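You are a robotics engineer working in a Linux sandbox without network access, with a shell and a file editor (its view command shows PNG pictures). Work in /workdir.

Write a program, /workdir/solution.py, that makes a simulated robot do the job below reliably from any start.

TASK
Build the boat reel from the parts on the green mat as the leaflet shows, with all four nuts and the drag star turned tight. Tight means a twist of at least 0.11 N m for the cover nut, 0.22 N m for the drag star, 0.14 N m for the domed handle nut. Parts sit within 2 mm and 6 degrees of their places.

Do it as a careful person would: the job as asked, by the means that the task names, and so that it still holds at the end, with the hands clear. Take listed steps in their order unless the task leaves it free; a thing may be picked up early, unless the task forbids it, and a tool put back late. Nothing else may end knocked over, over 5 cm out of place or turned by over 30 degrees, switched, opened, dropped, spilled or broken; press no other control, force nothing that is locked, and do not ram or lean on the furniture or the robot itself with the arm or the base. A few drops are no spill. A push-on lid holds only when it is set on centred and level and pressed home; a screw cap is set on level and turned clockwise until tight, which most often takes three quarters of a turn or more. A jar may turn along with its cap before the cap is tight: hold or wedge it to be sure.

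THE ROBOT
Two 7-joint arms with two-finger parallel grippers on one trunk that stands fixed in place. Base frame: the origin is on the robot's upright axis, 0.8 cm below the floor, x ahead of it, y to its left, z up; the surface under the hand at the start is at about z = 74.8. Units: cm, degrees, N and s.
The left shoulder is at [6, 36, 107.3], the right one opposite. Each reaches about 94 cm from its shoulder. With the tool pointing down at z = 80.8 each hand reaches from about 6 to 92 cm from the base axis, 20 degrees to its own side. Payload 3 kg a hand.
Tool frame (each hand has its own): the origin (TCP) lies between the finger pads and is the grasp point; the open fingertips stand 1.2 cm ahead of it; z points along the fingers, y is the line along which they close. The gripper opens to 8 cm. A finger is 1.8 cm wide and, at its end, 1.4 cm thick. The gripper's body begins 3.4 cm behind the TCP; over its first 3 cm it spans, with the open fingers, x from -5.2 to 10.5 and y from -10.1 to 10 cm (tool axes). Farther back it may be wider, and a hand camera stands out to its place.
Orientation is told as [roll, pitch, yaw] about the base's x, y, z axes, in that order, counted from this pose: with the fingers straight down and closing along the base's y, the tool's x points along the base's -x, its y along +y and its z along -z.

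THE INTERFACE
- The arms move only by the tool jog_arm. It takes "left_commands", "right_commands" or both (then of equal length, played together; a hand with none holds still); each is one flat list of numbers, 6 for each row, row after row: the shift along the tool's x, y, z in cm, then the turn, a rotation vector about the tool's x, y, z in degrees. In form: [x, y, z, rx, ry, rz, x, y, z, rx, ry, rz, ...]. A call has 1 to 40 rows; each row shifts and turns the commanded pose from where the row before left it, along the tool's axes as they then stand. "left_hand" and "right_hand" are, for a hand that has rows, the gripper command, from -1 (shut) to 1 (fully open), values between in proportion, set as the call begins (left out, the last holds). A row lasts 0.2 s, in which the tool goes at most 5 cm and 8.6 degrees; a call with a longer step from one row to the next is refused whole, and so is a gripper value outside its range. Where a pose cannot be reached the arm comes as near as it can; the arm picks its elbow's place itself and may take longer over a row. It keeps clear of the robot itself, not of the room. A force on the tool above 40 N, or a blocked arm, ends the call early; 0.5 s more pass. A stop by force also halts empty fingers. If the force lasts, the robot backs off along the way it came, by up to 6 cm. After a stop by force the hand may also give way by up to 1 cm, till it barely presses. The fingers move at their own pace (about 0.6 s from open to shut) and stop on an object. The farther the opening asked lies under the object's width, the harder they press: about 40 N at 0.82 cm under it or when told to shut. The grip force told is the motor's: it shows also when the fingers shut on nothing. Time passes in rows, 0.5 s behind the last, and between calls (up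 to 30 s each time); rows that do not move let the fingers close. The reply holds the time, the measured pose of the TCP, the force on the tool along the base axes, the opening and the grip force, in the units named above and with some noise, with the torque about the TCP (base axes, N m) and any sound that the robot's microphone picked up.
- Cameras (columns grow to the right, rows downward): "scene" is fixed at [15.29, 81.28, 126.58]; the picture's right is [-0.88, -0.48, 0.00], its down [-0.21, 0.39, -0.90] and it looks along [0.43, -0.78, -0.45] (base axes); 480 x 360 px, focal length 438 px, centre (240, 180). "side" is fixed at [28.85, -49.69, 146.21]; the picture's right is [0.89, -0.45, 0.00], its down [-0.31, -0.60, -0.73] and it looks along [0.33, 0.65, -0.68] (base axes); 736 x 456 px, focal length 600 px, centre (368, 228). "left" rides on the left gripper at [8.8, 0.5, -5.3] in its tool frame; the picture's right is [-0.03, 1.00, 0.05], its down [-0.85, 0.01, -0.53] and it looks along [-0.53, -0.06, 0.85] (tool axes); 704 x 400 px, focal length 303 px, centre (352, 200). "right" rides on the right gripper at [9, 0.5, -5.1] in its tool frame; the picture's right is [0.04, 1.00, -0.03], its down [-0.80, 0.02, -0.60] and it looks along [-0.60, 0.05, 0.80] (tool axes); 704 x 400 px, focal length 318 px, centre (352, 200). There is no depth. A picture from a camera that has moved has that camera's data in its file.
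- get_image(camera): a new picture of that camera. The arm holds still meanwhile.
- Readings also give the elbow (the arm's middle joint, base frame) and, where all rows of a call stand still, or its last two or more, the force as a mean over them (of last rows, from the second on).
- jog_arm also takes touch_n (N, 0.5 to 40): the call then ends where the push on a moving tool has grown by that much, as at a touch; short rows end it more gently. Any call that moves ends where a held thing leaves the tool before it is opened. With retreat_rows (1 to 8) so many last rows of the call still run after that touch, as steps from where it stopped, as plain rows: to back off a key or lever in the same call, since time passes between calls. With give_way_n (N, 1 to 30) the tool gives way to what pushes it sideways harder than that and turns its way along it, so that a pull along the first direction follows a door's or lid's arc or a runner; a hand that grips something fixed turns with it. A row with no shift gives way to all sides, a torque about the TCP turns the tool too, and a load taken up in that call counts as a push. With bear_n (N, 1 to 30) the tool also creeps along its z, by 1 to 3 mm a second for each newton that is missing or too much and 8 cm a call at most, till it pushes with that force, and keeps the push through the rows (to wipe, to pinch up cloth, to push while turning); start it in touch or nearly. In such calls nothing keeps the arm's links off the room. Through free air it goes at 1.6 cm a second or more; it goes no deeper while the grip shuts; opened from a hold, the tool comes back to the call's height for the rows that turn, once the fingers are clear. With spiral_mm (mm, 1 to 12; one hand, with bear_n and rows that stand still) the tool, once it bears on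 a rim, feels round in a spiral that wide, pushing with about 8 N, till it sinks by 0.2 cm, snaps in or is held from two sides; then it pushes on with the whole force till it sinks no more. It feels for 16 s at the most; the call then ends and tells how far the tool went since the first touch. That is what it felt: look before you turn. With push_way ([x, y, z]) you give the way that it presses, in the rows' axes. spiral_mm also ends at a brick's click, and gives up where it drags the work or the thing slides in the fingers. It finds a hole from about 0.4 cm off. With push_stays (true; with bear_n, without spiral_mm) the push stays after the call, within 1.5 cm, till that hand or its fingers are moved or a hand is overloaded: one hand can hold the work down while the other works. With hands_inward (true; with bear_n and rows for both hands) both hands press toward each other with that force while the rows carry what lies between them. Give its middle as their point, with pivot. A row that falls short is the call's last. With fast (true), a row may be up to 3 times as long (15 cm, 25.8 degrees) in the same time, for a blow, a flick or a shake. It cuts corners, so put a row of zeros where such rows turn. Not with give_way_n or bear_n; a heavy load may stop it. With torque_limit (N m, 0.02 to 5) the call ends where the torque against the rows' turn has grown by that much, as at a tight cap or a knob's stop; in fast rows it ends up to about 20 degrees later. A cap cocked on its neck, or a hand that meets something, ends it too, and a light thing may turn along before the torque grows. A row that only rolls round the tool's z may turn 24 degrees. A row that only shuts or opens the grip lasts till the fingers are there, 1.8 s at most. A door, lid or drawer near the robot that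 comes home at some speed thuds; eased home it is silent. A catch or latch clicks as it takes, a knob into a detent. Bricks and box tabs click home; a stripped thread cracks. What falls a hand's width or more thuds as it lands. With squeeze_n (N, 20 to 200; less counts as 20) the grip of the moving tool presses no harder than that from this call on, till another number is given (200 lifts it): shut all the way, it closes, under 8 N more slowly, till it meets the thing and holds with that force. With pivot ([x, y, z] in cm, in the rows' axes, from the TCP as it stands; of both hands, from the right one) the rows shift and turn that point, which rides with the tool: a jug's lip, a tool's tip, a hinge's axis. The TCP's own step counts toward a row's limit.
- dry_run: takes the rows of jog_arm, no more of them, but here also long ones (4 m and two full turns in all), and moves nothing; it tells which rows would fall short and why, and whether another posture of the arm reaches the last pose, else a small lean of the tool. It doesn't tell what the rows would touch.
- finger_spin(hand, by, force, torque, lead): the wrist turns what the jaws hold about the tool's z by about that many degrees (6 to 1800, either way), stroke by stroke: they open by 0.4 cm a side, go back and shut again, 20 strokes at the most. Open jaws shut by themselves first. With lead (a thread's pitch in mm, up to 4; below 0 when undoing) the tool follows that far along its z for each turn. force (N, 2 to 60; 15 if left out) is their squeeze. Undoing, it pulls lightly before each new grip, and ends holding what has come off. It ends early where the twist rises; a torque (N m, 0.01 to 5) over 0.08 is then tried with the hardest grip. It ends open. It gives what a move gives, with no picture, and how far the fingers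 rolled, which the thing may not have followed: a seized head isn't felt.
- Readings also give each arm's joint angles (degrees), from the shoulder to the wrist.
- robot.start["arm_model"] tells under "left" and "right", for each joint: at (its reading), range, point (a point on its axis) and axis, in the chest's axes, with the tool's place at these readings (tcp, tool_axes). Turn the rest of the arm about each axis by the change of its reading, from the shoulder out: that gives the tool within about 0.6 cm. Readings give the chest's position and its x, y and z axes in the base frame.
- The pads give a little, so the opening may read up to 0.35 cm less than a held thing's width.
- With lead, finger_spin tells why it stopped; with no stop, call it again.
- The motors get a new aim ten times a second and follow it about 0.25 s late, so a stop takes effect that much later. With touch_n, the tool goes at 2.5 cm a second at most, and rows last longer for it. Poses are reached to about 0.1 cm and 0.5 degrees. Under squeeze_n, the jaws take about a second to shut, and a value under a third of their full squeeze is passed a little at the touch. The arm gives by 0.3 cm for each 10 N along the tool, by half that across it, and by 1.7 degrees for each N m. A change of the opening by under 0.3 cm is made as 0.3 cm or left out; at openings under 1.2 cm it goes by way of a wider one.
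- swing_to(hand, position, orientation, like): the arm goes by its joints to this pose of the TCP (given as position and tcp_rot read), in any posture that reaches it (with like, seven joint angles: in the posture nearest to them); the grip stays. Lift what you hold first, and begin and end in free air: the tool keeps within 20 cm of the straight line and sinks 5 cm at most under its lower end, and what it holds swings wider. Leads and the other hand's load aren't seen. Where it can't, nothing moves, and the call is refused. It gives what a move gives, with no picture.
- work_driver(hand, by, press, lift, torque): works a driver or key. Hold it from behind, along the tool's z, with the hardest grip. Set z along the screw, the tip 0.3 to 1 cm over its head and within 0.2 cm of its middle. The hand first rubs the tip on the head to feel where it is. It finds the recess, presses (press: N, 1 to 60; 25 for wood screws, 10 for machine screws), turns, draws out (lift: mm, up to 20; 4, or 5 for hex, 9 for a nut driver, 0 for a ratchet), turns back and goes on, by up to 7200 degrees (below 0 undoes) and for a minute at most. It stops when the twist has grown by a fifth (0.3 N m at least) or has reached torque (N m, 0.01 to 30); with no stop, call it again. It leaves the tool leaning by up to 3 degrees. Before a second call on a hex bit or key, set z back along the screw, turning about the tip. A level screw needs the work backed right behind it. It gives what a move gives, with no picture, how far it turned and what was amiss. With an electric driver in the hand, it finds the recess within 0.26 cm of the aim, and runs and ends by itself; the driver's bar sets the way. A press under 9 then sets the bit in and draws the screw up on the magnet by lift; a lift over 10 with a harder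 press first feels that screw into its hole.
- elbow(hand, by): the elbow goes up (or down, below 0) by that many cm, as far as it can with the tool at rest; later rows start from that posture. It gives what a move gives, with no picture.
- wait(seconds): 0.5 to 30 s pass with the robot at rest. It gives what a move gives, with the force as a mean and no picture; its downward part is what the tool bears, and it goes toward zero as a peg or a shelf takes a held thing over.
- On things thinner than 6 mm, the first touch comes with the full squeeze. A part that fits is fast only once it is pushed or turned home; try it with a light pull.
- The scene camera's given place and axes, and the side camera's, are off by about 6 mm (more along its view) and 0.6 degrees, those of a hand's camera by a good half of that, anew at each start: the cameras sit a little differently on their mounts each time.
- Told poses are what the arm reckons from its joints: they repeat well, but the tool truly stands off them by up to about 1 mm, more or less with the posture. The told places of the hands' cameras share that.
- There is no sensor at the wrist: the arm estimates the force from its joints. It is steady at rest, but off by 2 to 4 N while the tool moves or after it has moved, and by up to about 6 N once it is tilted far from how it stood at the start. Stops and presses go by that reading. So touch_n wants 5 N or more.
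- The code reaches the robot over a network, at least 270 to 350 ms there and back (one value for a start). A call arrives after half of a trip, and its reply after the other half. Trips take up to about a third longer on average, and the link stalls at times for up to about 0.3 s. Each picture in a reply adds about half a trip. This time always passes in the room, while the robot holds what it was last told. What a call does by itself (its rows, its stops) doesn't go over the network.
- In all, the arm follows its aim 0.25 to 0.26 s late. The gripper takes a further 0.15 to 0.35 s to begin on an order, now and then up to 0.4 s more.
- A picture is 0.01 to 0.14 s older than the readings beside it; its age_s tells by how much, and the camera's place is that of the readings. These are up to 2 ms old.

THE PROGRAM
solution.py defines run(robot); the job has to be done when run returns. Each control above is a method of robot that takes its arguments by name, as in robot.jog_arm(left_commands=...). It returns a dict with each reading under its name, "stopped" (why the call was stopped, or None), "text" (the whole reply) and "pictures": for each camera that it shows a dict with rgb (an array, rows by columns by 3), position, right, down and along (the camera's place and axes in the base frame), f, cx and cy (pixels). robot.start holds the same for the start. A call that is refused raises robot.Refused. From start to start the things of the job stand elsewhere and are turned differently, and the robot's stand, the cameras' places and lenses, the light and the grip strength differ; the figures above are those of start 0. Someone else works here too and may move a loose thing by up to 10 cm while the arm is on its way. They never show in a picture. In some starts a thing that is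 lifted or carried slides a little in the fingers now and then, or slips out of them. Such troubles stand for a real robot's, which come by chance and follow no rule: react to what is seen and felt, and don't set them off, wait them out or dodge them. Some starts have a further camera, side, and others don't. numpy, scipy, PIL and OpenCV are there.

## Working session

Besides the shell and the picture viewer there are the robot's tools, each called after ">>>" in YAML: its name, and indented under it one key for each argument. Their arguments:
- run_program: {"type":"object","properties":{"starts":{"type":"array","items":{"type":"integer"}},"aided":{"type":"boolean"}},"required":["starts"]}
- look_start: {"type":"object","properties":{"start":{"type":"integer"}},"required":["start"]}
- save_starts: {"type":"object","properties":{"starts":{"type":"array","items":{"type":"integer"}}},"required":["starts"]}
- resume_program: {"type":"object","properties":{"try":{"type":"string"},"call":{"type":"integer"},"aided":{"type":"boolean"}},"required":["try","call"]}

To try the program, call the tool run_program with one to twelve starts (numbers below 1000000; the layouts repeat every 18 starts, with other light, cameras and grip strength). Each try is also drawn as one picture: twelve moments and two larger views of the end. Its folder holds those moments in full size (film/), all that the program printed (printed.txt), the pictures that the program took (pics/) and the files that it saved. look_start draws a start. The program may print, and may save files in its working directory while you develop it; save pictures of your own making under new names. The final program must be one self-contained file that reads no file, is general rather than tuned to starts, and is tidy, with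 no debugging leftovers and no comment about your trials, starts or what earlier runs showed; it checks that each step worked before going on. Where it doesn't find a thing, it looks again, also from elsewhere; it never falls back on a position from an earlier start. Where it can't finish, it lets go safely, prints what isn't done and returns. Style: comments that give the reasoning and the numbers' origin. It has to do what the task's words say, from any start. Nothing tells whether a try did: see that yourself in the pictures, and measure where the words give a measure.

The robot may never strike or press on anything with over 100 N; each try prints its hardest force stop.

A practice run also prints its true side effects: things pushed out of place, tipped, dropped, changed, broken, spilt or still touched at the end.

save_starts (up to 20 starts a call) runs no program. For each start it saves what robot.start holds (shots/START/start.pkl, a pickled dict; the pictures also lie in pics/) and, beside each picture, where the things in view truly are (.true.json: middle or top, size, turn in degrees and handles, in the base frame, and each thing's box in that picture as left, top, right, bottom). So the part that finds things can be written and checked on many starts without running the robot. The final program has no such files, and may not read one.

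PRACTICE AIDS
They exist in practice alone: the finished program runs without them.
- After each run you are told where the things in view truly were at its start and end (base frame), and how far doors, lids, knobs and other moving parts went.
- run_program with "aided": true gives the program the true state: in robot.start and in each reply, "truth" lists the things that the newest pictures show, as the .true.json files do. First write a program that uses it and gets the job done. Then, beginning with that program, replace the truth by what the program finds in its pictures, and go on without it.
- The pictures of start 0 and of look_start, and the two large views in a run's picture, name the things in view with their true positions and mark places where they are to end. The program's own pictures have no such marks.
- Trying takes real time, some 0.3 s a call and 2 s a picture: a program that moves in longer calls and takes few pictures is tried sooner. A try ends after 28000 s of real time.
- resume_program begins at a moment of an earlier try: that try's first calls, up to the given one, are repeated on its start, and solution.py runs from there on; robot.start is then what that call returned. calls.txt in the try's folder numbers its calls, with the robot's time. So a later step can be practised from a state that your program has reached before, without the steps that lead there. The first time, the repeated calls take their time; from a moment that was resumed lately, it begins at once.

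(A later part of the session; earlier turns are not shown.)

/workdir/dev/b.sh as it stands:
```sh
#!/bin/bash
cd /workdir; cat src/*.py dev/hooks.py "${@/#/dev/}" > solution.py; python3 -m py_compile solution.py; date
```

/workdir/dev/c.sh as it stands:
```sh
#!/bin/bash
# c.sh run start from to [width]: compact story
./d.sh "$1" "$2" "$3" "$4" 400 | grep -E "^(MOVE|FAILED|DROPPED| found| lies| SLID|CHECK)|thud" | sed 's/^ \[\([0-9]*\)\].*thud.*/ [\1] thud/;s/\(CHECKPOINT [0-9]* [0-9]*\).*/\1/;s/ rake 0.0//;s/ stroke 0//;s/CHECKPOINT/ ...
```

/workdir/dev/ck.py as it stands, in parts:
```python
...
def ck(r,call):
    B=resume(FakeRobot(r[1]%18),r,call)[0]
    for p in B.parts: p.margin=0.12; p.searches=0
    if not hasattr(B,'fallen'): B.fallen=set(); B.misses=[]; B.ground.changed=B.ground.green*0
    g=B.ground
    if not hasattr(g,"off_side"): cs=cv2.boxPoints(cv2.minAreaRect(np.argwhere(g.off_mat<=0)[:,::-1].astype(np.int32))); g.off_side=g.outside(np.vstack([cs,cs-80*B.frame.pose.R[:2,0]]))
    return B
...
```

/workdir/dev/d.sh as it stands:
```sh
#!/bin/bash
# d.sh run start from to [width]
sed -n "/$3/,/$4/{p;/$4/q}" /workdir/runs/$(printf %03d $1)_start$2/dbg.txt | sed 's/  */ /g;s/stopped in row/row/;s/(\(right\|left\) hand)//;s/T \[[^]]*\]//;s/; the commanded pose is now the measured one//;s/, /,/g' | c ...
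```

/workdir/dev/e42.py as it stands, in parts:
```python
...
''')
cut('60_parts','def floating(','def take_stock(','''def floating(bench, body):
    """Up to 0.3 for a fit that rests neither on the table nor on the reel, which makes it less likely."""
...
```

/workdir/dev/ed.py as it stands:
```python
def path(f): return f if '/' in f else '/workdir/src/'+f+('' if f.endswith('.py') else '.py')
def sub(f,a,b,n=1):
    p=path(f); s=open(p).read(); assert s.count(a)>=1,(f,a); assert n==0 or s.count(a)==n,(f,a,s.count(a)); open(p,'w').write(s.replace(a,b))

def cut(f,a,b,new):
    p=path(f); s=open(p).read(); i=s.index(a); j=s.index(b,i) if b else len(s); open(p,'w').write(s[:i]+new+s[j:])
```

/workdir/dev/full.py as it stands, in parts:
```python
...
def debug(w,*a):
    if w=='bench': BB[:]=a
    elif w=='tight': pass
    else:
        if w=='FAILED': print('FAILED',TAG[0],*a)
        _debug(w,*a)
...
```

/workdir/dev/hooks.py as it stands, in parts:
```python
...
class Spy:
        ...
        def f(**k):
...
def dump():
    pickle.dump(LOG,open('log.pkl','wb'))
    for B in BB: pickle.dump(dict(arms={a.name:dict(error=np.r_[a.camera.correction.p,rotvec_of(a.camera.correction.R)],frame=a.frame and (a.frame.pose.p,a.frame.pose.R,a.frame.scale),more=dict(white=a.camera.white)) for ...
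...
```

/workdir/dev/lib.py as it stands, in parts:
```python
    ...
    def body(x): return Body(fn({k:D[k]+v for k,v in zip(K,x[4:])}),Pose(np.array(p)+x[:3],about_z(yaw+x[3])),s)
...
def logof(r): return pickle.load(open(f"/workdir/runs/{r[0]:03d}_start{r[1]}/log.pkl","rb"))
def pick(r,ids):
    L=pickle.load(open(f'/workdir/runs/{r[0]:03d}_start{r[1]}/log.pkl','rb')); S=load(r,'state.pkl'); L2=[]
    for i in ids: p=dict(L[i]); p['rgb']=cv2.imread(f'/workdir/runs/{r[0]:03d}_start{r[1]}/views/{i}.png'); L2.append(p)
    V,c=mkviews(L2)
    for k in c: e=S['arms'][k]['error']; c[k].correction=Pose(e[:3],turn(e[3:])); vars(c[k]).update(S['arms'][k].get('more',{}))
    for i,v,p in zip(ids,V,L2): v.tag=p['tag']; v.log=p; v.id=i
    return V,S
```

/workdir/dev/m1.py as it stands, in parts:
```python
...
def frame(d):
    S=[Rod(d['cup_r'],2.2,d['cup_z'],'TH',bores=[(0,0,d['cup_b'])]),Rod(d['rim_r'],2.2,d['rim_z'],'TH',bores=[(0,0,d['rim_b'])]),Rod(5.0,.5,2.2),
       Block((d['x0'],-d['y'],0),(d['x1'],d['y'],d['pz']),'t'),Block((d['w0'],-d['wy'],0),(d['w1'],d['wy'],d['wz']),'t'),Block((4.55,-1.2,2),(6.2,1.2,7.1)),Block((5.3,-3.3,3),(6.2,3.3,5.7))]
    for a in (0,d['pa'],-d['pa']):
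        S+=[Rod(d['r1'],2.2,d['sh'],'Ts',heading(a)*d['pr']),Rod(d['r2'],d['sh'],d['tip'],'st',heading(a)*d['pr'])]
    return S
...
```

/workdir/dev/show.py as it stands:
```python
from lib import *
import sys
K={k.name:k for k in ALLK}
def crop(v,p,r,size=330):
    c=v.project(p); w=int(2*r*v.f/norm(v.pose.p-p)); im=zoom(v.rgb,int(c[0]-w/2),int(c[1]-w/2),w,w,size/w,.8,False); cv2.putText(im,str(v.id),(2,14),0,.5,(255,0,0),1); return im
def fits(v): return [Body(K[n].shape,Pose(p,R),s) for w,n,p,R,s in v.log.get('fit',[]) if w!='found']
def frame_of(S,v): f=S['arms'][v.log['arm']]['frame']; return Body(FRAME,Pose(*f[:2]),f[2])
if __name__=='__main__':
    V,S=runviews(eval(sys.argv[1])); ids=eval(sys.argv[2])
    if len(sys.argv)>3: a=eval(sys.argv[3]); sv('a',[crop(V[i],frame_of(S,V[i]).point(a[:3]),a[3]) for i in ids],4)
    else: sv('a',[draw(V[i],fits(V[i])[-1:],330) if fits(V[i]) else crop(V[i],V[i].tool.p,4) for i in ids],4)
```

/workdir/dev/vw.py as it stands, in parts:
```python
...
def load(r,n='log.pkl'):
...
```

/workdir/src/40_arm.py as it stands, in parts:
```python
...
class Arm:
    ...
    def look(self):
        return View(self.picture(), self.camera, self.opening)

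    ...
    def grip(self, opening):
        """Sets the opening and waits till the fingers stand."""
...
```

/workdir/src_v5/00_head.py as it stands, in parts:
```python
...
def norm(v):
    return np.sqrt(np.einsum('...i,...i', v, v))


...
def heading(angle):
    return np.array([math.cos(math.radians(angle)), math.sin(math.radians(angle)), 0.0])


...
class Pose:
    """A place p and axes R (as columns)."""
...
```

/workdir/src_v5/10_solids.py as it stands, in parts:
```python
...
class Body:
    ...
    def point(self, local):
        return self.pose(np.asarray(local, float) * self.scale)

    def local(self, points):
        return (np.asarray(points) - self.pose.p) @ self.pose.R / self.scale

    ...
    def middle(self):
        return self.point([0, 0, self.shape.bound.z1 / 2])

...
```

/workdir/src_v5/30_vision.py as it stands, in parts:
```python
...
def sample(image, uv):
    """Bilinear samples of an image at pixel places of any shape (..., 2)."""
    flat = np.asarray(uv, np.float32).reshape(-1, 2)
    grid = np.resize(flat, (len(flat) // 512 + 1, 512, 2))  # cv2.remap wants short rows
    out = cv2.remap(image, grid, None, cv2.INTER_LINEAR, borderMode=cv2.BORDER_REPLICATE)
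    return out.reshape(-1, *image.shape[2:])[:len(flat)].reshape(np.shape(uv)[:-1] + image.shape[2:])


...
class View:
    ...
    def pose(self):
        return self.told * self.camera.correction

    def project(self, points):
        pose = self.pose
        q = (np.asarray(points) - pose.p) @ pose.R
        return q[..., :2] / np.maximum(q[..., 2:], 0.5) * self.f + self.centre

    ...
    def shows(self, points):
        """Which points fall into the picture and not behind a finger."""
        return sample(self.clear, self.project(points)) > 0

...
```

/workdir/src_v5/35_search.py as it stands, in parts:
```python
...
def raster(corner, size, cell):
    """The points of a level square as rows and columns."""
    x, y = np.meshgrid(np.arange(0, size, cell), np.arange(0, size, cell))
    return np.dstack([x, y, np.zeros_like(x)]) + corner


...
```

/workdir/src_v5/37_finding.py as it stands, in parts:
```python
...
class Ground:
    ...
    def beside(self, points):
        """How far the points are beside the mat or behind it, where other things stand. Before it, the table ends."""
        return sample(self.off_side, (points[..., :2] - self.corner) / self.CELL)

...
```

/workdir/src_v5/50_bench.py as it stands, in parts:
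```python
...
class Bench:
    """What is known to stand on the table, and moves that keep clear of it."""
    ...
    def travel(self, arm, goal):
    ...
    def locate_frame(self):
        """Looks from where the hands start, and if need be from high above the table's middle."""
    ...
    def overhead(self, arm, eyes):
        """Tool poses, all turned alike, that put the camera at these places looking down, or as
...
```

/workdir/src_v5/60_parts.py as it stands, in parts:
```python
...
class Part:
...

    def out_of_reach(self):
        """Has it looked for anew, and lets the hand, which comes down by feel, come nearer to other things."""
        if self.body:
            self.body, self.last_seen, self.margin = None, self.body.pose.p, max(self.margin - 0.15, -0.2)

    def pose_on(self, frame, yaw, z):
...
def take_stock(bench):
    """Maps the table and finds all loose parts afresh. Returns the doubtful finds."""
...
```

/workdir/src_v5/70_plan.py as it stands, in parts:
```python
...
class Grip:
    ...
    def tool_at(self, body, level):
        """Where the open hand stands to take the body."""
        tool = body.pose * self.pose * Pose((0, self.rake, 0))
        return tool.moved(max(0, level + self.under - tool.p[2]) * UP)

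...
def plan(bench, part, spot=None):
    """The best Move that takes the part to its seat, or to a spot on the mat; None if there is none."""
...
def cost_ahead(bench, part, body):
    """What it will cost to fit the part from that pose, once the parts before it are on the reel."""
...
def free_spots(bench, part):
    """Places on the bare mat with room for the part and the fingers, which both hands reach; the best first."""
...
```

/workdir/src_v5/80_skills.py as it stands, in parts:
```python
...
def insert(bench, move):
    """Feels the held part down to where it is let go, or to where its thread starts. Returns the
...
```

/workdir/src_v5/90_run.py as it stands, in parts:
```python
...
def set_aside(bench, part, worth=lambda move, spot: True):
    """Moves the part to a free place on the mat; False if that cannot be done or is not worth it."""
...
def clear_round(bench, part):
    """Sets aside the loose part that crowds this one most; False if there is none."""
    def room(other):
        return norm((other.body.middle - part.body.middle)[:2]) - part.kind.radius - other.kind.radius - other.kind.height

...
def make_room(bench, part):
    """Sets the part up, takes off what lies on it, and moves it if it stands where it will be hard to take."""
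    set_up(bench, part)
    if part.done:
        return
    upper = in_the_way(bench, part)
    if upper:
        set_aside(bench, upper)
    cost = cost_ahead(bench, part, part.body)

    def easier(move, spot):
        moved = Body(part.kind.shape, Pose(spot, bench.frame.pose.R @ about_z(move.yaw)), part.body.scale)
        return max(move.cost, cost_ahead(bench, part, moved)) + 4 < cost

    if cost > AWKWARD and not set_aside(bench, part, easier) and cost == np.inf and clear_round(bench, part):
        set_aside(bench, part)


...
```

```bash
cd /workdir/dev; cat ck.py; ./c.sh 42 152 "found" "CHECKPOINT 1 " 150 | grep -v "found.* t[0-9] $" ; ./c.sh 42 152 "CHECKPOINT 13" "xxx" 150 | head -12; grep "drag star" ../runs/042_start152/dbg.txt | head -3; ls ../runs/042_start152/ck | sort -n | tr '\n' ' '; ./c.sh 32 116 "found" "CHECKPOINT 1 " 150 | grep -v "found.* t[0-9] $"
```

```text
from show import *
exec(open('/workdir/dev/hooks.py').read())
def say(*a): print(*a)
_d1=debug
def debug(w,*a):
    if w=='found': print('found',a[0].name,'%.2f'%a[1],a[2].middle,'t%d'%a[2].pose.tilt)
    if w=='candidates': _d1(w,*a)
def ck(r,call):
    B=resume(FakeRobot(r[1]%18),r,call)[0]
    for p in B.parts: p.margin=0.12; p.searches=0
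    if not hasattr(B,'fallen'): B.fallen=set(); B.misses=[]; B.ground.changed=B.ground.green*0
    g=B.ground
    if not hasattr(g,"off_side"): cs=cv2.boxPoints(cv2.minAreaRect(np.argwhere(g.off_mat<=0)[:,::-1].astype(np.int32))); g.off_side=g.outside(np.vstack([cs,cs-80*B.frame.pose.R[:2,0]]))
    return B
import lib; lib.debug=debug
MOVE cover nut ('left','cost 30.9 tilt 24 rake -2.5 yaw 228')
FAILED it is not where it was seen before
MOVE cover nut ('right','cost 9.6 tilt 18 yaw 460')
CK 0 86
MOVE bearing ('right','cost 11.4 tilt 0 yaw 57')
CK 1 113
CK 13 505
FAILED no hand can get at it
CK 13 505
 found 136 drag star 0.68 [84.13 9.84 73.48] t2 
FAILED no hand can get at it
CK 13 512
 found 139 drag star 0.68 [84.1 9.84 73.44] t1 
FAILED no hand can get at it
CK 13 518
 found 142 drag star 0.68 [84.11 9.84 73.42] t1 
FAILED no hand can get at it
CK 13 524
  found 19 drag star 0.71 [84.09  9.81 73.44] t0 
  found 136 drag star 0.68 [84.13  9.84 73.48] t2 
  found 139 drag star 0.68 [84.1   9.84 73.44] t1 
86 113 134 157 180 202 224 247 268 291 341 411 480 505 512 518 524 530  found 19 cover nut 0.87 [50.82 18.04 73.48] t2 err [ 0.02 0.03 -0.04] t0
 found 19 gear cover 0.86 [72.92 25.6 73.62] t1 err [-0.07 0.01 0.07] t0
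 found 19 drag disc 0.85 [ 77.51 -21.99 75.35] t3 err [-0.09 0.02 -0.23] t0
 found 19 cover nut 0.84 [ 59.45 -22.93 73.57] t1 err [-0.04 -0.02 0.06] t0
 found 19 handle nut 0.82 [55.66 3.04 73.5 ] t3 err [-0.03 0.01 -0.03] t0
 found 19 spacer sleeve 0.82 [63.48 -8.27 73.56] t0 err [-0.12 0.02 0.06] t0
 found 19 ratchet wheel 0.82 [ 85.03 -20.05 75.49] t0 err [-0.07 0.06 -0.01] t0
 found 19 drive gear 0.80 [ 51.84 -13.59 73.55] t1 err [-0.06 0.01 0.03] t0
 found 19 bridge 0.85 [55.37 33.92 73.65] t1 err [0.06 0.07 0.09] t0
 found 19 pressure plate 0.78 [50.83 15.36 73.5 ] t0 err [ 0.03 -0.04 -0.01] t0
 found 19 spool 0.77 [ 81.52 -11.61 73.72] t1 err [-0.14 -0.03 0.02] t0
 found 19 pinion 0.76 [ 58.82 -16.12 73.83] t2 err [0.04 0.1 0.3 ] t0
 found 19 bearing 0.76 [48.4 3.86 73.44] t1 err [ 0. -0.03 -0.08] t0
 found 19 handle 0.75 [54.25 -3.6 73.55] t1 err [ 0.01 -0.01 -0.01] t0
 found 19 cover nut 0.72 [85.36 2.36 73.54] t0 err [-0.14 -0.04 0.03] t0
 found 19 drag star 0.70 [84.14 9.8 73.49] t0 err [-0.1 -0.03 -0.02] t0
MOVE cover nut ('left','cost 31.0 tilt 24 rake -2.5 yaw 448')
MOVE drag star ('left','cost 21.1 tilt 12 yaw 319')
CK 0 90
MOVE bearing ('left','cost 12.9 tilt 0 yaw 57')
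 [103] thud
DROPPED bearing 104 h16 r20 [-20.9 1.6 1.1] t90
FAILED it slipped out of the fingers
CK 0 107
 found 47 cover nut 0.88 [ 59.5 -22.89 73.69] t0 err [0. 0.01 0.19] t0
 found 47 cover nut 0.88 [50.79 18.06 73.45] t2 err [ 0. 0.04 -0.08] t0
 found 47 cover nut 0.88 [59.66 15.39 73.56] t4 err [ 0.02 -0.02 0.02] t0
 found 47 gear cover 0.87 [72.89 25.59 73.54] t0 err [-0.11 -0.01 0.03] t0
 found 47 ratchet wheel 0.85 [ 85.04 -20.02 75.52] t0 err [-0.06 0.08 0.01] t0
 found 47 drag disc 0.83 [ 77.54 -21.94 75.49] t1 err [-0.06 0.06 -0.04] t0
 found 47 handle nut 0.83 [55.71 2.96 73.52] t4 err [ 0.03 0.01 -0.03] t0
 found 47 bridge 0.88 [55.35 33.87 73.77] t1 err [0.06 0.01 0.21] t0
 found 47 drive gear 0.81 [ 51.89 -13.59 73.61] t1 err [-0.02 0.01 0.08] t0
 found 47 handle 0.79 [54.2 -3.61 73.44] t0 err [-0. -0.01 -0.07] t0
 found 47 spacer sleeve 0.79 [63.51 -8.31 73.65] t1 err [-0.1 -0.01 0.14] t0
 found 47 pressure plate 0.78 [50.82 15.35 73.51] t0 err [ 0.02 -0.06 0. ] t0
 found 47 pinion 0.78 [ 58.74 -16.19 73.76] t1 err [-0.05 0.01 0.25] t0
 found 47 spool 0.76 [ 81.56 -11.58 73.68] t0 err [-0.12 0.01 -0.02] t0
 found 47 drag star 0.74 [55.6 9.39 73.48] t0 err [ 0.06 -0.01 -0.02] t0
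 found 47 bearing 0.62 [49.92 3.7 74.62] t90 err [ 0.03 -0.05 0.46] t90
 lies bearing [48,49,50] 22 0.24 t0 lo0.6; 147 0.62 t89 lo0.0; err [ 0.03 -0. 0.46] t90
MOVE bearing ('left','cost 11.8 tilt -23 yaw 264')
 found 58 bearing 0.93 [57.69 21.16 73.53] t0 err [-0.01 -0.04 0.03] t180
 lies bearing [59,60,61] 302 0.93 t0 lo0.0; 15 0.32 t89 lo-0.0; err [-0.02 -0.02 0.05] t180
MOVE bearing ('left','cost 9.9 tilt 0 yaw 57')
CK 1 203
```

```bash
cd /workdir/dev; cat > /tmp/t.py <<'E'
import sys; sys.path.insert(0,'.')
from ck import *
import lib,time
for r,c in (((42,152),86),((32,116),90)):
    B=ck(r,c); print(B.frame.pose.p,B.frame.pose.yaw,B.frame.scale)
    for l in B.leaflets: print(' leaflet',l.pose.yaw,B.frame.local(l.point([(0,l.shape[0].lo[1] if hasattr(l.shape[0],'lo') else l.local(l.skin)[:,1].min(),0),(0,l.local(l.skin)[:,1].max(),0)]))*B.frame.scale)
B=ck((42,152),86); p=B.parts[13]; print(B.frame.local(p.body.pose.p),p.body.pose.yaw)
t=time.time(); print(cost_ahead(B,p,p.body)); S=free_spots(B,p); print(S)
def show(m): return m and (m.arm.name,m.cost,m.grip.tilt,m.grip.tool_at(m.body,B.level).yaw)
for mg in (0.12,-0.03,-0.2):
    p.margin=mg; print(mg,show(plan(B,p,S[0])))
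p.margin=.12
lib.can_come_down=lambda *a:True
print(show(plan(B,p,S[0])),time.time()-t)
E
python3 /tmp/t.py; grep -l "" ../runs/*_start{8,26,44,62,116,134,152}/dbg.txt 2>/dev/null | while read f; do echo $f $(grep "^MOVE drag star" $f | cut -c15-50); done
```

```text
[70.68  4.49 73.61] 5.419981659876533 0.9820729244606659
 leaflet 4.0 [[ 19.35 -22.94   0.  ]
 [ 20.72  32.41   0.  ]]
[70.68  4.57 73.53] 5.478759644489247 0.9835367293814951
 leaflet 5.0 [[ 19.87 -13.99   0.05]
 [ 20.18  23.56   0.05]]
[14.1   4.11 -0.17] 70.31489052343291
inf
[array([59.68, 21.49, 73.61]), array([57.68, 17.49, 73.61]), array([53.68, 23.49, 73.61]), array([63.68, 19.49, 73.61])]
0.12 None
-0.03 ('left', np.float64(23.52355582405658), 12, -19.685109476567106)
-0.2 ('left', np.float64(17.44767490765037), 18, 16.314890523432886)
None 2.951611280441284
../runs/022_start44/dbg.txt
../runs/026_start44/dbg.txt ('left', 'cost 13.3 tilt 12 rake 0.
../runs/027_start62/dbg.txt ('left', 'cost 14.6 tilt 12 rake 0.
../runs/032_start116/dbg.txt ('left', 'cost 21.1 tilt 12 rake 0.
../runs/036_start116/dbg.txt
../runs/039_start134/dbg.txt
../runs/042_start152/dbg.txt
```

```bash
cd /workdir/dev; python3 - <<'E'
from ed import *
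sub('60_parts','''    def out_of_reach(self):
        """Has it looked for anew, and lets the hand, which comes down by feel, come nearer to other things."""
        if self.body:
            self.body, self.last_seen, self.margin = None, self.body.pose.p, max(self.margin - 0.15, -0.2)
''','''    def come_nearer(self):
        """Lets the hand, which comes down by feel, come nearer to other things."""
        self.margin = max(self.margin - 0.15, -0.2)

    def out_of_reach(self):
        """Has it looked for anew, and tried with less room."""
        if self.body:
            self.body, self.last_seen = None, self.body.pose.p
            self.come_nearer()
''')
sub('90_run','''    if cost > AWKWARD and not set_aside(bench, part, easier) and cost == np.inf and clear_round(bench, part):
        set_aside(bench, part)
''','''    if cost > AWKWARD and not set_aside(bench, part, easier) and cost == np.inf:
        clear_round(bench, part)
        for _ in range(3):
            if set_aside(bench, part):
                break
            part.come_nearer()
''')
E
cat ../src/30_vision.py | sed -n '1,/^def match/p'; sed -n '/^def raster/,/^$/p;/^def sample/,/^$/p;/^class Plan/,/^def /p' ../src/*.py | head -60
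```

```text
# ---------------------------------------------------------------- pictures and model fitting

def sample(image, uv):
    """Bilinear samples of an image at pixel places of any shape (..., 2)."""
    flat = np.asarray(uv, np.float32).reshape(-1, 2)
    grid = np.resize(flat, (len(flat) // 512 + 1, 512, 2))  # cv2.remap wants short rows
    out = cv2.remap(image, grid, None, cv2.INTER_LINEAR, borderMode=cv2.BORDER_REPLICATE)
    return out.reshape(-1, *image.shape[2:])[:len(flat)].reshape(np.shape(uv)[:-1] + image.shape[2:])


def edge_field(image, blur, faint):
    """Edge directions as doubled angles; their length goes from 0 (plain) through 0.5 (faint) to 1."""
    image = np.log(cv2.GaussianBlur(image, (0, 0), blur) + 25)  # so an edge is as strong in dim light as in bright
    gx = cv2.Sobel(image, cv2.CV_32F, 1, 0, scale=1 / 8)
    gy = cv2.Sobel(image, cv2.CV_32F, 0, 1, scale=1 / 8)
    xx, yy, xy = (gx * gx).mean(2), (gy * gy).mean(2), (gx * gy).mean(2)
    return np.dstack([xx - yy, 2 * xy]) / (xx + yy + faint ** 2)[..., None]


class Camera:
    """A hand camera. `correction` is how it truly sits against its told pose, `white` its
    colour cast and exposure."""

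    def __init__(self, mount):
        self.told_mount, self.correction, self.white = mount, Pose(), np.zeros(3)

    @property
    def mount(self):
        return self.told_mount * self.correction


# Middle and spread of log(R/G) and log(B/G) against the stand's grey, and of log(G) against the mat.
COLOURS = {'mat': [(-0.37, -0.27, -0.1), (0.07, 0.1, 0.35)], 'gold': [(0.26, -0.87, 0.3), (0.09, 0.27, 0.3)],
           'steel': [(0.03, -0.06, 0.55), (0.06, 0.07, 0.25)], 'dark': [(0.04, -0.05, -0.68), (0.06, 0.08, 0.25)],
           'red': [(0.63, -0.1, -0.2), (0.18, 0.08, 0.35)], 'blue': [(-0.28, 0.47, -0.38), (0.12, 0.13, 0.35)]}


def told_pose(picture):
    axes = np.array([picture['right'], picture['down'], picture['along']]).T
    return Pose(picture['position'], Rotation.from_matrix(axes).as_matrix())


class View:
    """One picture of a hand camera, prepared for edge work."""

    def __init__(self, picture, camera, opening):
        self.camera, self.told, self.f = camera, told_pose(picture), picture['f']
        self.centre = np.array([picture['cx'], picture['cy']]) - 0.5
        self.tool = self.told * camera.told_mount.inverse()
        self.opening = opening
        self.rgb = np.asarray(picture['rgb'])
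        self.smooth = cv2.GaussianBlur(self.rgb.astype(np.float32), (0, 0), 0.6)
        self.clear = np.zeros(self.rgb.shape[:2], np.uint8)
        self.clear[3:-3, 3:-3] = 1
        for piece in finger_pieces(opening):
            hull = cv2.convexHull(np.rint(self.project(self.tool(piece))).astype(np.int32))
            cv2.fillConvexPoly(self.clear, hull, 0)
            cv2.polylines(self.clear, [hull], True, 0, 5)
        self.fields = {}

    @property
    def pose(self):
        return self.told * self.camera.correction

    def project(self, points):
        pose = self.pose
        q = (np.asarray(points) - pose.p) @ pose.R
        return q[..., :2] / np.maximum(q[..., 2:], 0.5) * self.f + self.centre

    def rays(self, uv):
        R = self.pose.R
        return unit((np.asarray(uv, float) - self.centre) / self.f @ R[:, :2].T + R[:, 2])

    def shows(self, points):
        """Which points fall into the picture and not behind a finger."""
        return sample(self.clear, self.project(points)) > 0

    def with_fingers(self):
        """The same view with the fingers not masked."""
        view = copy.copy(self)
        view.clear = np.pad(np.ones_like(self.clear)[3:-3, 3:-3], 3)
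        return view

    def tints(self, points):
        red, green, blue = np.moveaxis(np.log(sample(self.smooth, self.project(points)) + 8), -1, 0)
        return np.stack([red - green, blue - green, green], -1) - self.camera.white

    def unlike(self, points, colour, leeway=1):
        """By how many spreads the picture at these points differs from the colour."""
        middle, spread = COLOURS[colour]
        return norm((self.tints(points) - middle) / spread / leeway)

    def visible(self, points, bodies):
        points = points[self.shows(points)]
        for body in bodies:
            points = points[~body.hides(points, self.pose.p)]
        return points

    def field(self, blur):
        if blur not in self.fields:  # a step of about a tenth in brightness counts as faint
            self.fields[blur] = edge_field(self.smooth, blur, 0.03 / (0.5 + blur))
        return self.fields[blur]

    def trace(self, body, rows):
        """Pixel places of edge samples, and their normals toward the edge's left side."""
        uv = self.project(body.point(rows[:, :3]))
        along = unit(self.project(body.point(rows[:, :3] + 0.01 * rows[:, 3:6])) - uv)
        return uv, np.c_[along[:, 1], -along[:, 0]]

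    def agreement(self, uv, normal, blur):
        """1 where the picture has an edge with that normal, 0 where plain, -1 where one crosses."""
        doubled = np.stack([normal[..., 0] ** 2 - normal[..., 1] ** 2,
                            2 * normal[..., 0] * normal[..., 1]], -1)
        return (sample(self.field(blur), uv) * doubled).sum(-1)

    def nearest_edges(self, uv, normal, bright, reach):
        """How far along each normal the likeliest edge lies, in px, and a weight for it."""
        steps = np.arange(-reach - 1, reach + 1.01, 0.25)
        sideways = np.c_[-normal[:, 1], normal[:, 0]]
        grid = (uv[:, None, None] + steps[None, :, None, None] * normal[:, None, None]
                + np.array([-1.0, 0, 1.0])[None, None, :, None] * sideways[:, None, None])
        profile = sample(self.smooth, grid).mean(2)
        profile /= profile.mean(1, keepdims=True) + 25
        slope = ndimage.gaussian_filter1d(profile, 2.0, axis=1, order=1, mode='nearest') * 4
        strength = np.sqrt((slope ** 2).mean(2))
        strength *= slope.mean(2) * bright[:, None] >= 0
        inner = strength[:, 1:-1]
        peaks = inner * (inner >= strength[:, :-2]) * (inner > strength[:, 2:]) * (abs(steps[1:-1]) <= reach)
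        i = np.arange(len(uv))
        best = (np.sqrt(peaks) * np.exp(-(steps[1:-1] / reach) ** 2)).argmax(1)
        a, b, c = strength[i, best], strength[i, best + 1], strength[i, best + 2]
        offset = steps[best + 1] + 0.125 * np.clip((c - a) / np.maximum(2 * b - a - c, 1e-9), -1, 1)
        return offset, np.clip((peaks[i, best] - 0.012) / 0.05, 0, 1)


def match(body, views, others=()):
def sample(image, uv):
    """Bilinear samples of an image at pixel places of any shape (..., 2)."""
    flat = np.asarray(uv, np.float32).reshape(-1, 2)
    grid = np.resize(flat, (len(flat) // 512 + 1, 512, 2))  # cv2.remap wants short rows
    out = cv2.remap(image, grid, None, cv2.INTER_LINEAR, borderMode=cv2.BORDER_REPLICATE)
    return out.reshape(-1, *image.shape[2:])[:len(flat)].reshape(np.shape(uv)[:-1] + image.shape[2:])

def raster(corner, size, cell):
    """The points of a level square as rows and columns."""
    x, y = np.meshgrid(np.arange(0, size, cell), np.arange(0, size, cell))
    return np.dstack([x, y, np.zeros_like(x)]) + corner

class Plan:
    """A view redrawn as seen from straight above. Level circles at any height are circles in it."""

    def __init__(self, view, level, middle, half, cell):
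        self.view, self.eye, self.level, self.cell = view, view.pose.p, level, cell
        self.corner = np.array([middle[0] - half, middle[1] - half, level])
        points = raster(self.corner, 2 * half, cell)
        field = edge_field(sample(view.smooth, view.project(points)), 0.6, 0.03)
        self.field = cv2.split(field * view.shows(points)[..., None])

    def circles(self, z, radii, least, most=12):
        """(score, middle) of the places where concentric circles of these radii lie at height z."""
        grown = (self.eye[2] - self.level) / (self.eye[2] - z)
        radii = np.array(radii) * grown / self.cell
        n = int(radii.max()) + 2
        y, x = np.mgrid[-n:n + 1, -n:n + 1]
        rings = [np.maximum(0, 1 - abs(np.hypot(x, y) - r)) for r in radii]
        kernel, angle = np.mean([r / r.sum() for r in rings], axis=0), 2 * np.arctan2(y, x)
        score = (cv2.filter2D(self.field[0], -1, kernel * np.cos(angle), borderType=cv2.BORDER_CONSTANT)
                 + cv2.filter2D(self.field[1], -1, kernel * np.sin(angle), borderType=cv2.BORDER_CONSTANT))
        peaks = (score >= cv2.dilate(score, np.ones((9, 9)))) & (score > least)
        found = [(score[y, x], self.eye + (self.corner + (x * self.cell, y * self.cell, 0) - self.eye) / grown)
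                 for y, x in np.argwhere(peaks)]
        return sorted(found, key=lambda f: -f[0])[:most]


def find_frame(view, level):
```

```bash
cd /workdir/dev; cat > /tmp/t.py <<'E'
import sys; sys.path.insert(0,'.')
from ck import *
import re
seen=set()
for d in sorted(glob.glob('/workdir/runs/04[2]_*')+glob.glob('/workdir/runs/03[19]_*'),reverse=True):
    r=tuple(map(int,re.findall(r'(\d+)_start(\d+)',d)[0]))
    c=sorted(map(int,os.listdir(d+'/ck')))[0]
    B=ck(r,c); L=logof(r); out=[]
    for i,l in enumerate(L):
        if any(f[0]=='gripped' for f in l.get('fit',[])):
            H=Pose(l['p'],l['R'])(HOUSING); H=H[H[:,2]<B.level+9]
            if not len(H): continue
            b=B.ground.beside(H); k=b.argmax()
            if b[k]>2.5: out.append('%s#%d %.0f/%.0f y%.0f'%(l['fit'][0][1],i,B.ground.beside(l['p']),b[k],B.frame.local(H[k])[1]))
    print(r,r[1]%18,out)
E
python3 /tmp/t.py
```

```text
(42, 153) 9 ['handle#28 -2/4 y12', 'bridge#49 3/6 y36', 'ratchet wheel#57 -4/7 y-37', 'spacer sleeve#129 -4/8 y1', 'drag star#137 -1/6 y-35']
(42, 152) 8 ['cover nut#28 -5/3 y-12', 'bridge#49 2/8 y36', 'ratchet wheel#57 -2/8 y-37', 'drag disc#81 -1/5 y-33', 'gear cover#97 -7/3 y31', 'cover nut#105 -2/4 y-32']
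(42, 150) 6 ['ratchet wheel#65 -1/5 y-33', 'spacer sleeve#143 2/10 y-39', 'handle nut#167 -0/5 y-33']
(42, 149) 5 ['ratchet wheel#57 -1/9 y-38', 'pinion#65 1/7 y-36', 'drag disc#81 -2/4 y-33', 'cover nut#121 6/15 y-44']
(42, 148) 4 ['bearing#28 -1/5 y-5', 'ratchet wheel#52 -2/7 y-36', 'gear cover#92 -7/3 y32', 'cover nut#108 -1/9 y8']
(42, 142) 16 ['pressure plate#23 -1/4 y-3', 'ratchet wheel#52 -0/5 y-35', 'drag disc#76 -0/5 y-35', 'gear cover#92 -3/5 y35', 'spacer sleeve#124 1/7 y-36']
(42, 141) 15 ['pinion#23 -1/5 y34', 'bridge#49 3/5 y34', 'ratchet wheel#57 -2/7 y-36', 'drag disc#81 -3/3 y-33', 'gear cover#97 -0/8 y38']
(42, 140) 14 ['bridge#44 3/8 y37', 'ratchet wheel#52 -3/3 y-19', 'pinion#60 -0/6 y5', 'drag disc#76 -6/3 y-31', 'pressure plate#84 2/10 y5', 'cover nut#116 -2/3 y-32']
(42, 139) 13 ['pressure plate#37 12/21 y-49', 'cover nut#42 3/8 y-36', 'ratchet wheel#71 -5/5 y-34', 'drag disc#95 -5/3 y-31', 'gear cover#111 -5/4 y32']
(42, 138) 12 ['cover nut#23 7/16 y-46', 'spacer sleeve#28 3/10 y-8', 'bearing#33 0/6 y14', 'ratchet wheel#57 -3/3 y-23']
(42, 137) 11 ['bearing#23 -3/3 y6', 'ratchet wheel#47 -4/4 y-34', 'gear cover#87 1/12 y43', 'cover nut#103 -2/4 y-33']
(42, 136) 10 ['bridge#44 1/4 y32', 'ratchet wheel#52 -2/8 y-36', 'drag disc#76 -2/4 y-32', 'pressure plate#84 -3/3 y-31', 'gear cover#92 2/10 y38', 'spacer sleeve#124 -3/7 y-1', 'handle nut#148 4/9 y-19']
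(39, 135) 9 ['handle#23 -1/4 y4', 'bridge#44 3/4 y34']
(39, 134) 8 []
(39, 133) 7 ['handle nut#23 -0/9 y-5', 'ratchet wheel#94 -4/5 y-34', 'ratchet wheel#104 -2/6 y-35', 'drag disc#148 -1/4 y-33', 'pressure plate#163 -6/4 y16', 'gear cover#181 1/6 y36', 'handle#297 -2/3 y-32', 'handle nut#349 -10/3 y-32']
(39, 132) 6 ['ratchet wheel#70 -1/5 y-33']
(39, 131) 5 ['bridge#79 -8/3 y31', 'bridge#86 -7/3 y32', 'ratchet wheel#94 -1/9 y-38', 'pinion#142 1/7 y-36', 'drag disc#168 -2/4 y-33']
(39, 130) 4 ['bearing#28 -1/5 y-5', 'bearing#38 -1/5 y-6', 'bridge#64 -6/3 y32', 'ratchet wheel#79 -3/7 y-36', 'gear cover#146 -8/3 y32', 'cover nut#210 -2/9 y8']
(39, 129) 3 ['bearing#28 -3/3 y31']
(39, 128) 2 []
(39, 127) 1 ['bearing#43 -5/3 y1', 'bridge#59 -6/3 y33', 'bridge#66 -6/4 y33', 'bridge#73 -5/5 y34', 'ratchet wheel#81 -2/7 y-36', 'pinion#117 -3/8 y37', 'drag disc#168 -2/3 y-33', 'pressure plate#183 0/6 y-35', 'gear cover#193 1/11 y40', 'gear cover#200 -3/7 y36']
(39, 126) 0 ['bearing#23 2/7 y-4', 'spool#51 -7/4 y18', 'ratchet wheel#85 -1/9 y-36']
(39, 125) 17 []
(39, 124) 16 ['pressure plate#23 -1/4 y-3', 'ratchet wheel#62 -0/5 y-35', 'drag disc#103 0/5 y-35', 'gear cover#140 -2/7 y20', 'cover nut#202 -4/5 y-35', 'spacer sleeve#220 1/7 y-37', 'spacer sleeve#230 1/7 y-37']
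(31, 111) 3 ['ratchet wheel#52 -1/6 y-35', 'drag disc#76 -0/5 y-34', 'handle nut#148 -2/4 y-32']
(31, 110) 2 ['bridge#54 -6/3 y32', 'ratchet wheel#62 -2/8 y-36', 'cover nut#128 -1/7 y-8', 'cover nut#138 2/7 y-12', 'spacer sleeve#206 6/12 y-40']
(31, 109) 1 ['bridge#49 -6/4 y33', 'ratchet wheel#57 -2/6 y-35', 'drag disc#81 -2/4 y-33', 'pressure plate#89 -0/5 y-35', 'gear cover#97 1/11 y41']
(31, 108) 0 ['bearing#23 2/7 y-3', 'ratchet wheel#47 -1/5 y-33', 'ratchet wheel#57 -1/5 y-24', 'drag disc#88 -2/4 y-32', 'gear cover#104 1/7 y35', 'spacer sleeve#136 -0/7 y10', 'handle#162 -11/3 y11', 'handle nut#181 -2/4 y-32']
(31, 107) 17 ['ratchet wheel#47 -1/6 y-35', 'drag disc#71 -1/5 y-33', 'spacer sleeve#119 -2/8 y-15', 'handle#135 -1/10 y-38']
(31, 106) 16 ['pressure plate#23 -1/4 y-3', 'ratchet wheel#52 -0/5 y-35', 'drag disc#76 -0/5 y-35', 'gear cover#92 -3/5 y34', 'cover nut#100 -4/5 y-35', 'spacer sleeve#124 1/7 y-36']
(31, 105) 15 ['pinion#23 -1/5 y35', 'bridge#49 2/4 y34', 'ratchet wheel#57 -2/7 y-36', 'drag disc#81 -3/3 y-33', 'gear cover#97 -0/8 y38']
(31, 104) 14 ['bridge#44 3/8 y37', 'ratchet wheel#52 -3/3 y-19', 'pinion#60 -1/6 y5', 'pressure plate#91 2/10 y-7', 'pressure plate#101 1/10 y5', 'cover nut#133 -3/5 y-34']
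(31, 103) 13 ['cover nut#23 3/8 y-36', 'ratchet wheel#52 -5/5 y-34', 'drag disc#76 -4/3 y-31', 'pressure plate#84 5/15 y-43', 'gear cover#92 -5/4 y32', 'handle nut#153 -3/4 y-32']
(31, 102) 12 ['cover nut#23 7/16 y-46', 'spacer sleeve#28 3/9 y-8', 'bearing#33 0/6 y13', 'ratchet wheel#57 -3/3 y-23', 'pinion#70 1/10 y-40']
(31, 101) 11 ['bearing#23 -3/3 y5', 'ratchet wheel#47 -4/4 y-34', 'gear cover#87 2/13 y43', 'cover nut#95 -2/3 y-33']
(31, 100) 10 ['bridge#44 1/3 y32', 'ratchet wheel#52 -3/8 y-36', 'drag disc#86 -2/3 y-31', 'pressure plate#94 -2/4 y-32', 'gear cover#102 1/10 y38', 'spacer sleeve#134 -3/7 y-1', 'handle nut#158 4/9 y-19']
```

```bash
cd /workdir/dev; cat > /tmp/t.py <<'E'
import sys; sys.path.insert(0,'.')
from ck import *
r=(42,139); B=ck(r,127); L=logof(r)
V,S=pick(r,range(25))
for v in V: print(v.id,v.log['arm'][0],B.frame.local(v.pose.p).round(0),end='; ')
W=[v for v in V[12:20] if abs(B.frame.local(v.pose.p)[1])>12]
sv('a',[cv2.resize(v.rgb,None,fx=.75,fy=.75,interpolation=cv2.INTER_AREA) for v in W],3)
E
python3 /tmp/t.py
```

```text
0 l [-28.  17.  41.]; 1 r [-36. -21.  36.]; 2 l [ 0.  1. 35.]; 3 l [ 4. 10. 26.]; 4 l [ 4. -2. 25.]; 5 l [-7. -7. 26.]; 6 l [-4.  3. 23.]; 7 l [10.  0. 26.]; 8 l [10. 22. 26.]; 9 l [-3. 22. 26.]; 10 l [-16.  22.  26.]; 11 l [-16.   0.  26.]; 12 r [-0.  0. 36.]; 13 r [-6.  9. 27.]; 14 r [ 4.  2. 26.]; 15 r [  1. -10.  27.]; 16 r [-5. -2. 24.]; 17 r [-16. -22.  26.]; 18 r [ -3. -22.  26.]; 19 r [ 10. -22.  26.]; 20 r [ 14. -33.  20.]; 21 r [ 14. -33.  13.]; 22 r [ 11. -28.  23.]; 23 r [  3. -31.  23.]; 24 r [  8. -39.  31.]; 
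```

View /workdir/v/a.png

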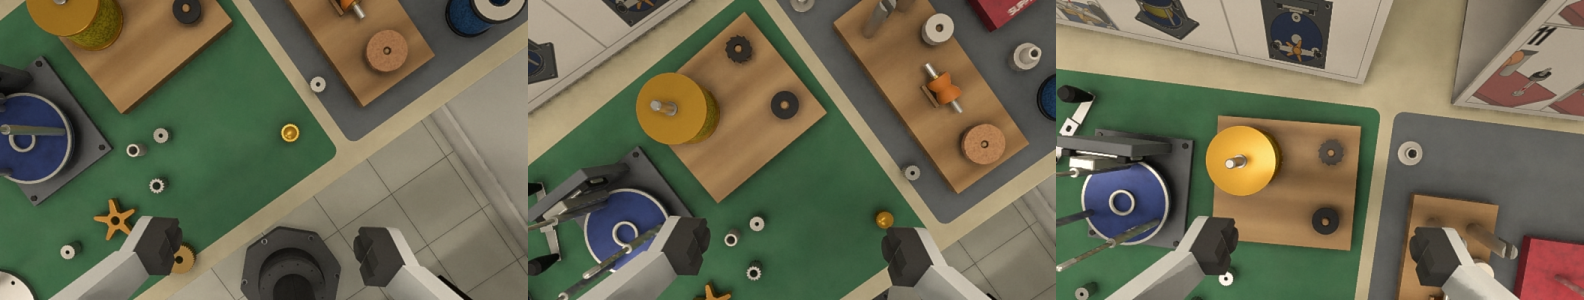

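```bash
cd /workdir/dev; cat full.py; cat > x_side.py <<'E'
def run(robot):
    robot=Spy(robot); B=Bench(robot); B.locate_frame(); take_stock(B); debug('checkpoint',B,0)
    sets=[]
    for x,y in ((12,-37),(-8,-37),(-8,37),(12,37)):
        spot=B.frame.pose([x,y,0]); arm=min(B.arms,key=lambda a:norm(spot-a.shoulder)); B.use(arm)
        ids=[]
        for pose in B.overhead(arm,[spot+26*UP+off for off in (0*UP,*(4*heading(w) for w in (45,135,225,315)))]):
            B.travel(arm,pose)
            if not ids: arm.grip(1.5)
            ids.append(arm.look().id)
        sets.append((spot,ids))
    pickle.dump(sets,open('sets.pkl','wb')); dump()
E
./b.sh x_side.py
```

```text
_run=run; _debug=debug
def debug(w,*a):
    if w=='bench': BB[:]=a
    elif w=='tight': pass
    else:
        if w=='FAILED': print('FAILED',TAG[0],*a)
        _debug(w,*a)
def run(robot):
    try: _run(Spy(robot))
    finally: dump()
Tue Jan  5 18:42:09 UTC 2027
```

>>> run_program:
  starts: [139,149,110]
  aided: true

```text
start 139: the program ran to its end; ended at 196 s after 100 calls; force stops 0; side effects: none; picture: runs/046_start139/film.png
truly, at the start (base frame, cm): red sealed bearing middle [48.8, 17.7, 75.5], turned 93.0 degrees; boat reel spool middle [84.3, 0.2, 78.8], turned -73.0 degrees; gear bridge middle [56.7, 26.4, 78.6], turned 101.0 degrees; pinion gear middle [64.0, 0.7, 75.7], turned -83.0 degrees; dark ratchet wheel middle [88.3, -8.0, 77.1], turned -73.0 degrees; brass drive gear middle [54.6, 1.9, 75.5], turned 135.0 degrees; carbon drag disc middle [80.8, -10.4, 77.0], turned -73.0 degrees; pressure plate middle [91.7, -17.0, 75.4], turned 27.0 degrees; gear cover middle [71.0, 34.4, 76.8], turned -39.0 degrees; white spacer sleeve middle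 [68.8, 1.5, 75.8], turned 19.0 degrees; twin grip handle middle [79.1, 22.7, 76.5], turned 168.0 degrees; cover nut middle [68.1, -21.1, 75.6], turned 100.0 degrees; cover nut middle [60.4, 14.1, 75.6], turned 147.0 degrees; cover nut middle [69.3, -1.9, 75.6], turned -51.0 degrees; drag star middle [61.7, 7.5, 75.5], turned 134.0 degrees; domed handle nut middle [64.1, -16.1, 75.7], turned -3.0 degrees
truly, at the end (base frame, cm): red sealed bearing middle [48.8, 17.7, 75.5], turned 93.0 degrees; boat reel spool middle [84.3, 0.2, 78.8], turned -73.0 degrees; gear bridge middle [56.7, 26.4, 78.6], turned 101.0 degrees; pinion gear middle [64.0, 0.7, 75.7], turned -83.0 degrees; dark ratchet wheel middle [88.3, -8.0, 77.1], turned -73.0 degrees; brass drive gear middle [54.6, 1.9, 75.5], turned 135.0 degrees; carbon drag disc middle [80.8, -10.4, 77.0], turned -73.0 degrees; pressure plate middle [91.7, -17.0, 75.4], turned 27.0 degrees; gear cover middle [71.0, 34.4, 76.8], turned -39.0 degrees; white spacer sleeve middle [68.8, 1.5, 75.8], turned 19.0 degrees; twin grip handle middle [79.1, 22.7, 76.5], turned 168.0 degrees; cover nut middle [68.1, -21.1, 75.6], turned 100.0 degrees; cover nut middle [60.4, 14.1, 75.6], turned 147.0 degrees; cover nut middle [69.3, -1.9, 75.6], turned -51.0 degrees; drag star middle [61.7, 7.5, 75.5], turned 134.0 degrees; domed handle nut middle [64.1, -16.1, 75.7], turned -3.0 degrees

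start 149: the program ran to its end; ended at 184 s after 95 calls; force stops 0; side effects: none; picture: runs/046_start149/film.png
truly, at the start (base frame, cm): red sealed bearing middle [38.5, 11.7, 75.3], turned 36.0 degrees; boat reel spool middle [70.2, -6.1, 78.5], turned -88.0 degrees; gear bridge middle [37.1, 31.5, 78.4], turned -46.0 degrees; pinion gear middle [44.3, -19.3, 75.5], turned -47.0 degrees; dark ratchet wheel middle [71.9, -14.8, 76.9], turned -109.0 degrees; brass drive gear middle [37.9, -9.0, 75.3], turned 18.0 degrees; carbon drag disc middle [64.2, -15.0, 76.8], turned 101.0 degrees; pressure plate middle [48.3, -15.0, 75.2], turned 110.0 degrees; gear cover middle [55.2, 27.7, 76.6], turned -52.0 degrees; white spacer sleeve middle [46.7, 30.0, 75.6], turned -92.0 degrees; twin grip handle middle [51.0, 1.3, 76.2], turned -50.0 degrees; cover nut middle [35.8, 3.9, 75.4], turned 105.0 degrees; cover nut middle [76.0, -21.1, 75.4], turned 50.0 degrees; cover nut middle [65.8, 16.1, 75.4], turned 92.0 degrees; drag star middle [39.9, 2.7, 75.3], turned -161.0 degrees; domed handle nut middle [46.2, -6.0, 75.5], turned -40.0 degrees
truly, at the end (base frame, cm): red sealed bearing middle [38.5, 11.7, 75.3], turned 36.0 degrees; boat reel spool middle [70.2, -6.1, 78.5], turned -88.0 degrees; gear bridge middle [37.1, 31.5, 78.4], turned -46.0 degrees; pinion gear middle [44.3, -19.3, 75.5], turned -47.0 degrees; dark ratchet wheel middle [71.9, -14.8, 76.9], turned -109.0 degrees; brass drive gear middle [37.9, -9.0, 75.3], turned 18.0 degrees; carbon drag disc middle [64.2, -15.0, 76.8], turned 101.0 degrees; pressure plate middle [48.3, -15.0, 75.2], turned 110.0 degrees; gear cover middle [55.2, 27.7, 76.6], turned -52.0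 degrees; white spacer sleeve middle [46.7, 30.0, 75.6], turned -92.0 degrees; twin grip handle middle [51.0, 1.3, 76.2], turned -50.0 degrees; cover nut middle [35.8, 3.9, 75.4], turned 105.0 degrees; cover nut middle [76.0, -21.1, 75.4], turned 50.0 degrees; cover nut middle [65.8, 16.1, 75.4], turned 92.0 degrees; drag star middle [39.9, 2.7, 75.3], turned -161.0 degrees; domed handle nut middle [46.2, -6.0, 75.5], turned -40.0 degrees

start 110: the program crashed; ended at 88 s after 50 calls; force stops 0; side effects: none; picture: runs/046_start110/film.png
truly, at the start (base frame, cm): red sealed bearing middle [44.6, -9.0, 74.2], turned -155.0 degrees; boat reel spool middle [70.7, -9.1, 77.5], turned -90.0 degrees; gear bridge middle [42.8, 28.5, 77.3], turned -26.0 degrees; pinion gear middle [52.8, 24.5, 74.5], turned 57.0 degrees; dark ratchet wheel middle [72.2, -18.1, 75.9], turned 87.0 degrees; brass drive gear middle [52.2, 15.1, 74.2], turned -148.0 degrees; carbon drag disc middle [64.3, -18.0, 75.8], turned 101.0 degrees; pressure plate middle [51.0, 14.7, 75.1], turned 112.0 degrees; gear cover middle [66.2, 25.3, 75.6], turned 173.0 degrees; white spacer sleeve middle [75.0, -26.9, 74.6], turned -176.0 degrees; twin grip handle middle [50.4, 6.8, 75.2], turned -158.0 degrees; cover nut middle [41.7, 16.8, 74.3], turned 2.0 degrees; cover nut middle [48.8, 1.4, 74.3], turned -70.0 degrees; cover nut middle [76.5, 7.1, 74.3], turned 97.0 degrees; drag star middle [50.7, -11.1, 74.2], turned 65.0 degrees; domed handle nut middle [49.0, -18.4, 74.4], turned -74.0 degrees
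truly, at the end (base frame, cm): red sealed bearing middle [44.6, -9.0, 74.2], turned -155.0 degrees; boat reel spool middle [70.7, -9.1, 77.5], turned -90.0 degrees; gear bridge middle [42.8, 28.5, 77.3], turned -26.0 degrees; pinion gear middle [52.8, 24.5, 74.5], turned 57.0 degrees; dark ratchet wheel middle [72.2, -18.1, 75.9], turned 87.0 degrees; brass drive gear middle [52.2, 15.1, 74.2], turned -148.0 degrees; carbon drag disc middle [64.3, -18.0, 75.8], turned 101.0 degrees; pressure plate middle [51.0, 14.7, 75.1], turned 112.0 degrees; gear cover middle [66.2, 25.3, 75.6], turned 173.0 degrees; white spacer sleeve middle [75.0, -26.9, 74.6], turned -176.0 degrees; twin grip handle middle [50.4, 6.8, 75.2], turned -158.0 degrees; cover nut middle [41.7, 16.8, 74.3], turned 2.0 degrees; cover nut middle [48.8, 1.4, 74.3], turned -70.0 degrees; cover nut middle [76.5, 7.1, 74.3], turned 97.0 degrees; drag star middle [50.7, -11.1, 74.2], turned 65.0 degrees; domed handle nut middle [49.0, -18.4, 74.4], turned -74.0 degrees
Traceback (most recent call last):
  File "solution.py", line 2560, in run
    robot=Spy(robot); B=Bench(robot); B.locate_frame(); take_stock(B); debug('checkpoint',B,0)
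                                                        ~~~~~~~~~~^^^
  File "solution.py", line 1585, in take_stock
    doubtful = find_parts(bench, views)
  File "solution.py", line 1563, in find_parts
    debug('candidates', kind, finds)  #DBG
    ~~~~~^^^^^^^^^^^^^^^^^^^^^^^^^^^
  File "solution.py", line 2555, in debug
    F=sorted([f for f in a[1] if f[1]],key=lambda f:-f[0])[:5]; say('  cand',a[0].name,*['%.2f %s t%d lo%.1f;'%(s,b.middle[:2].round(1),b.pose.tilt,b.skin[:,2].min()-BB[0].level) for s,b in F])
                                                                                                                                                                      ~~^^^
IndexError: list index out of range
```

```bash
cd /workdir/dev; cat > t_side.py <<'E'
from ck import *
import time
def standing_points(views, middle):
    eye, heights = views[0].pose.p, np.arange(-0.5, 14, 0.25)
    ground = raster(middle - (15, 15, 0), 30, 0.11)
    costs = []
    first = np.log(sample(views[0].smooth, views[0].project(ground))+15)
    def det(a): return a-cv2.blur(a,(15,15))
    first=det(first)
    for h in heights:
        points = ground + (eye - ground) * h / (eye[2] - middle[2])
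        unlike = [np.where(view.shows(points), cv2.blur(norm(det(np.log(sample(view.smooth, view.project(points))+15)) - first), (7, 7)), 1) for view in views[1:]]
        costs.append(np.sort(unlike, 0)[:-1].mean(0))
    costs = np.array(costs)
    h = heights[costs.argmin(0)]
    rival = np.where(abs(heights[:, None, None] - h) > 2, costs, 1).min(0)
    sure = (costs.min(0) < 0.72 * rival) & views[0].shows(ground)
    return (ground + (eye - ground) * (h / (eye[2] - middle[2]))[..., None])[sure],h,sure,ground
ims=[]
for r in ((46,139),(46,149)):
    for spot,ids in pickle.load(open(f'/workdir/runs/{r[0]:03d}_start{r[1]}/sets.pkl','rb')):
        if not ids: print('none'); continue
        V,S=pick(r,ids); t=time.time(); P,h,sure,G=standing_points(V,spot); print(V[0].pose.p-spot,time.time()-t)
        a=sample(V[0].rgb,V[0].project(G)); c=cv2.applyColorMap(np.clip(h*25,0,255).astype('u1'),cv2.COLORMAP_JET)[...,::-1]*sure[...,None]
        ims+=[a,c.astype('u1')]
sv('a',ims,4)
E
python3 t_side.py
```

```text
[-4.93 -0.81 36.04] 1.3592209815979004
[-1.02 -0.11 28.04] 1.4710488319396973
[-1.01 -0.17 27.95] 1.6315109729766846
[-1.02 -0.21 28.01] 1.5307409763336182
[-1.9  -0.3  29.97] 1.4127278327941895
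[-0.85 -0.24 28.  ] 1.4540393352508545
[-0.99 -0.22 28.01] 1.344773292541504
[-0.98 -0.18 27.95] 1.3872461318969727
```

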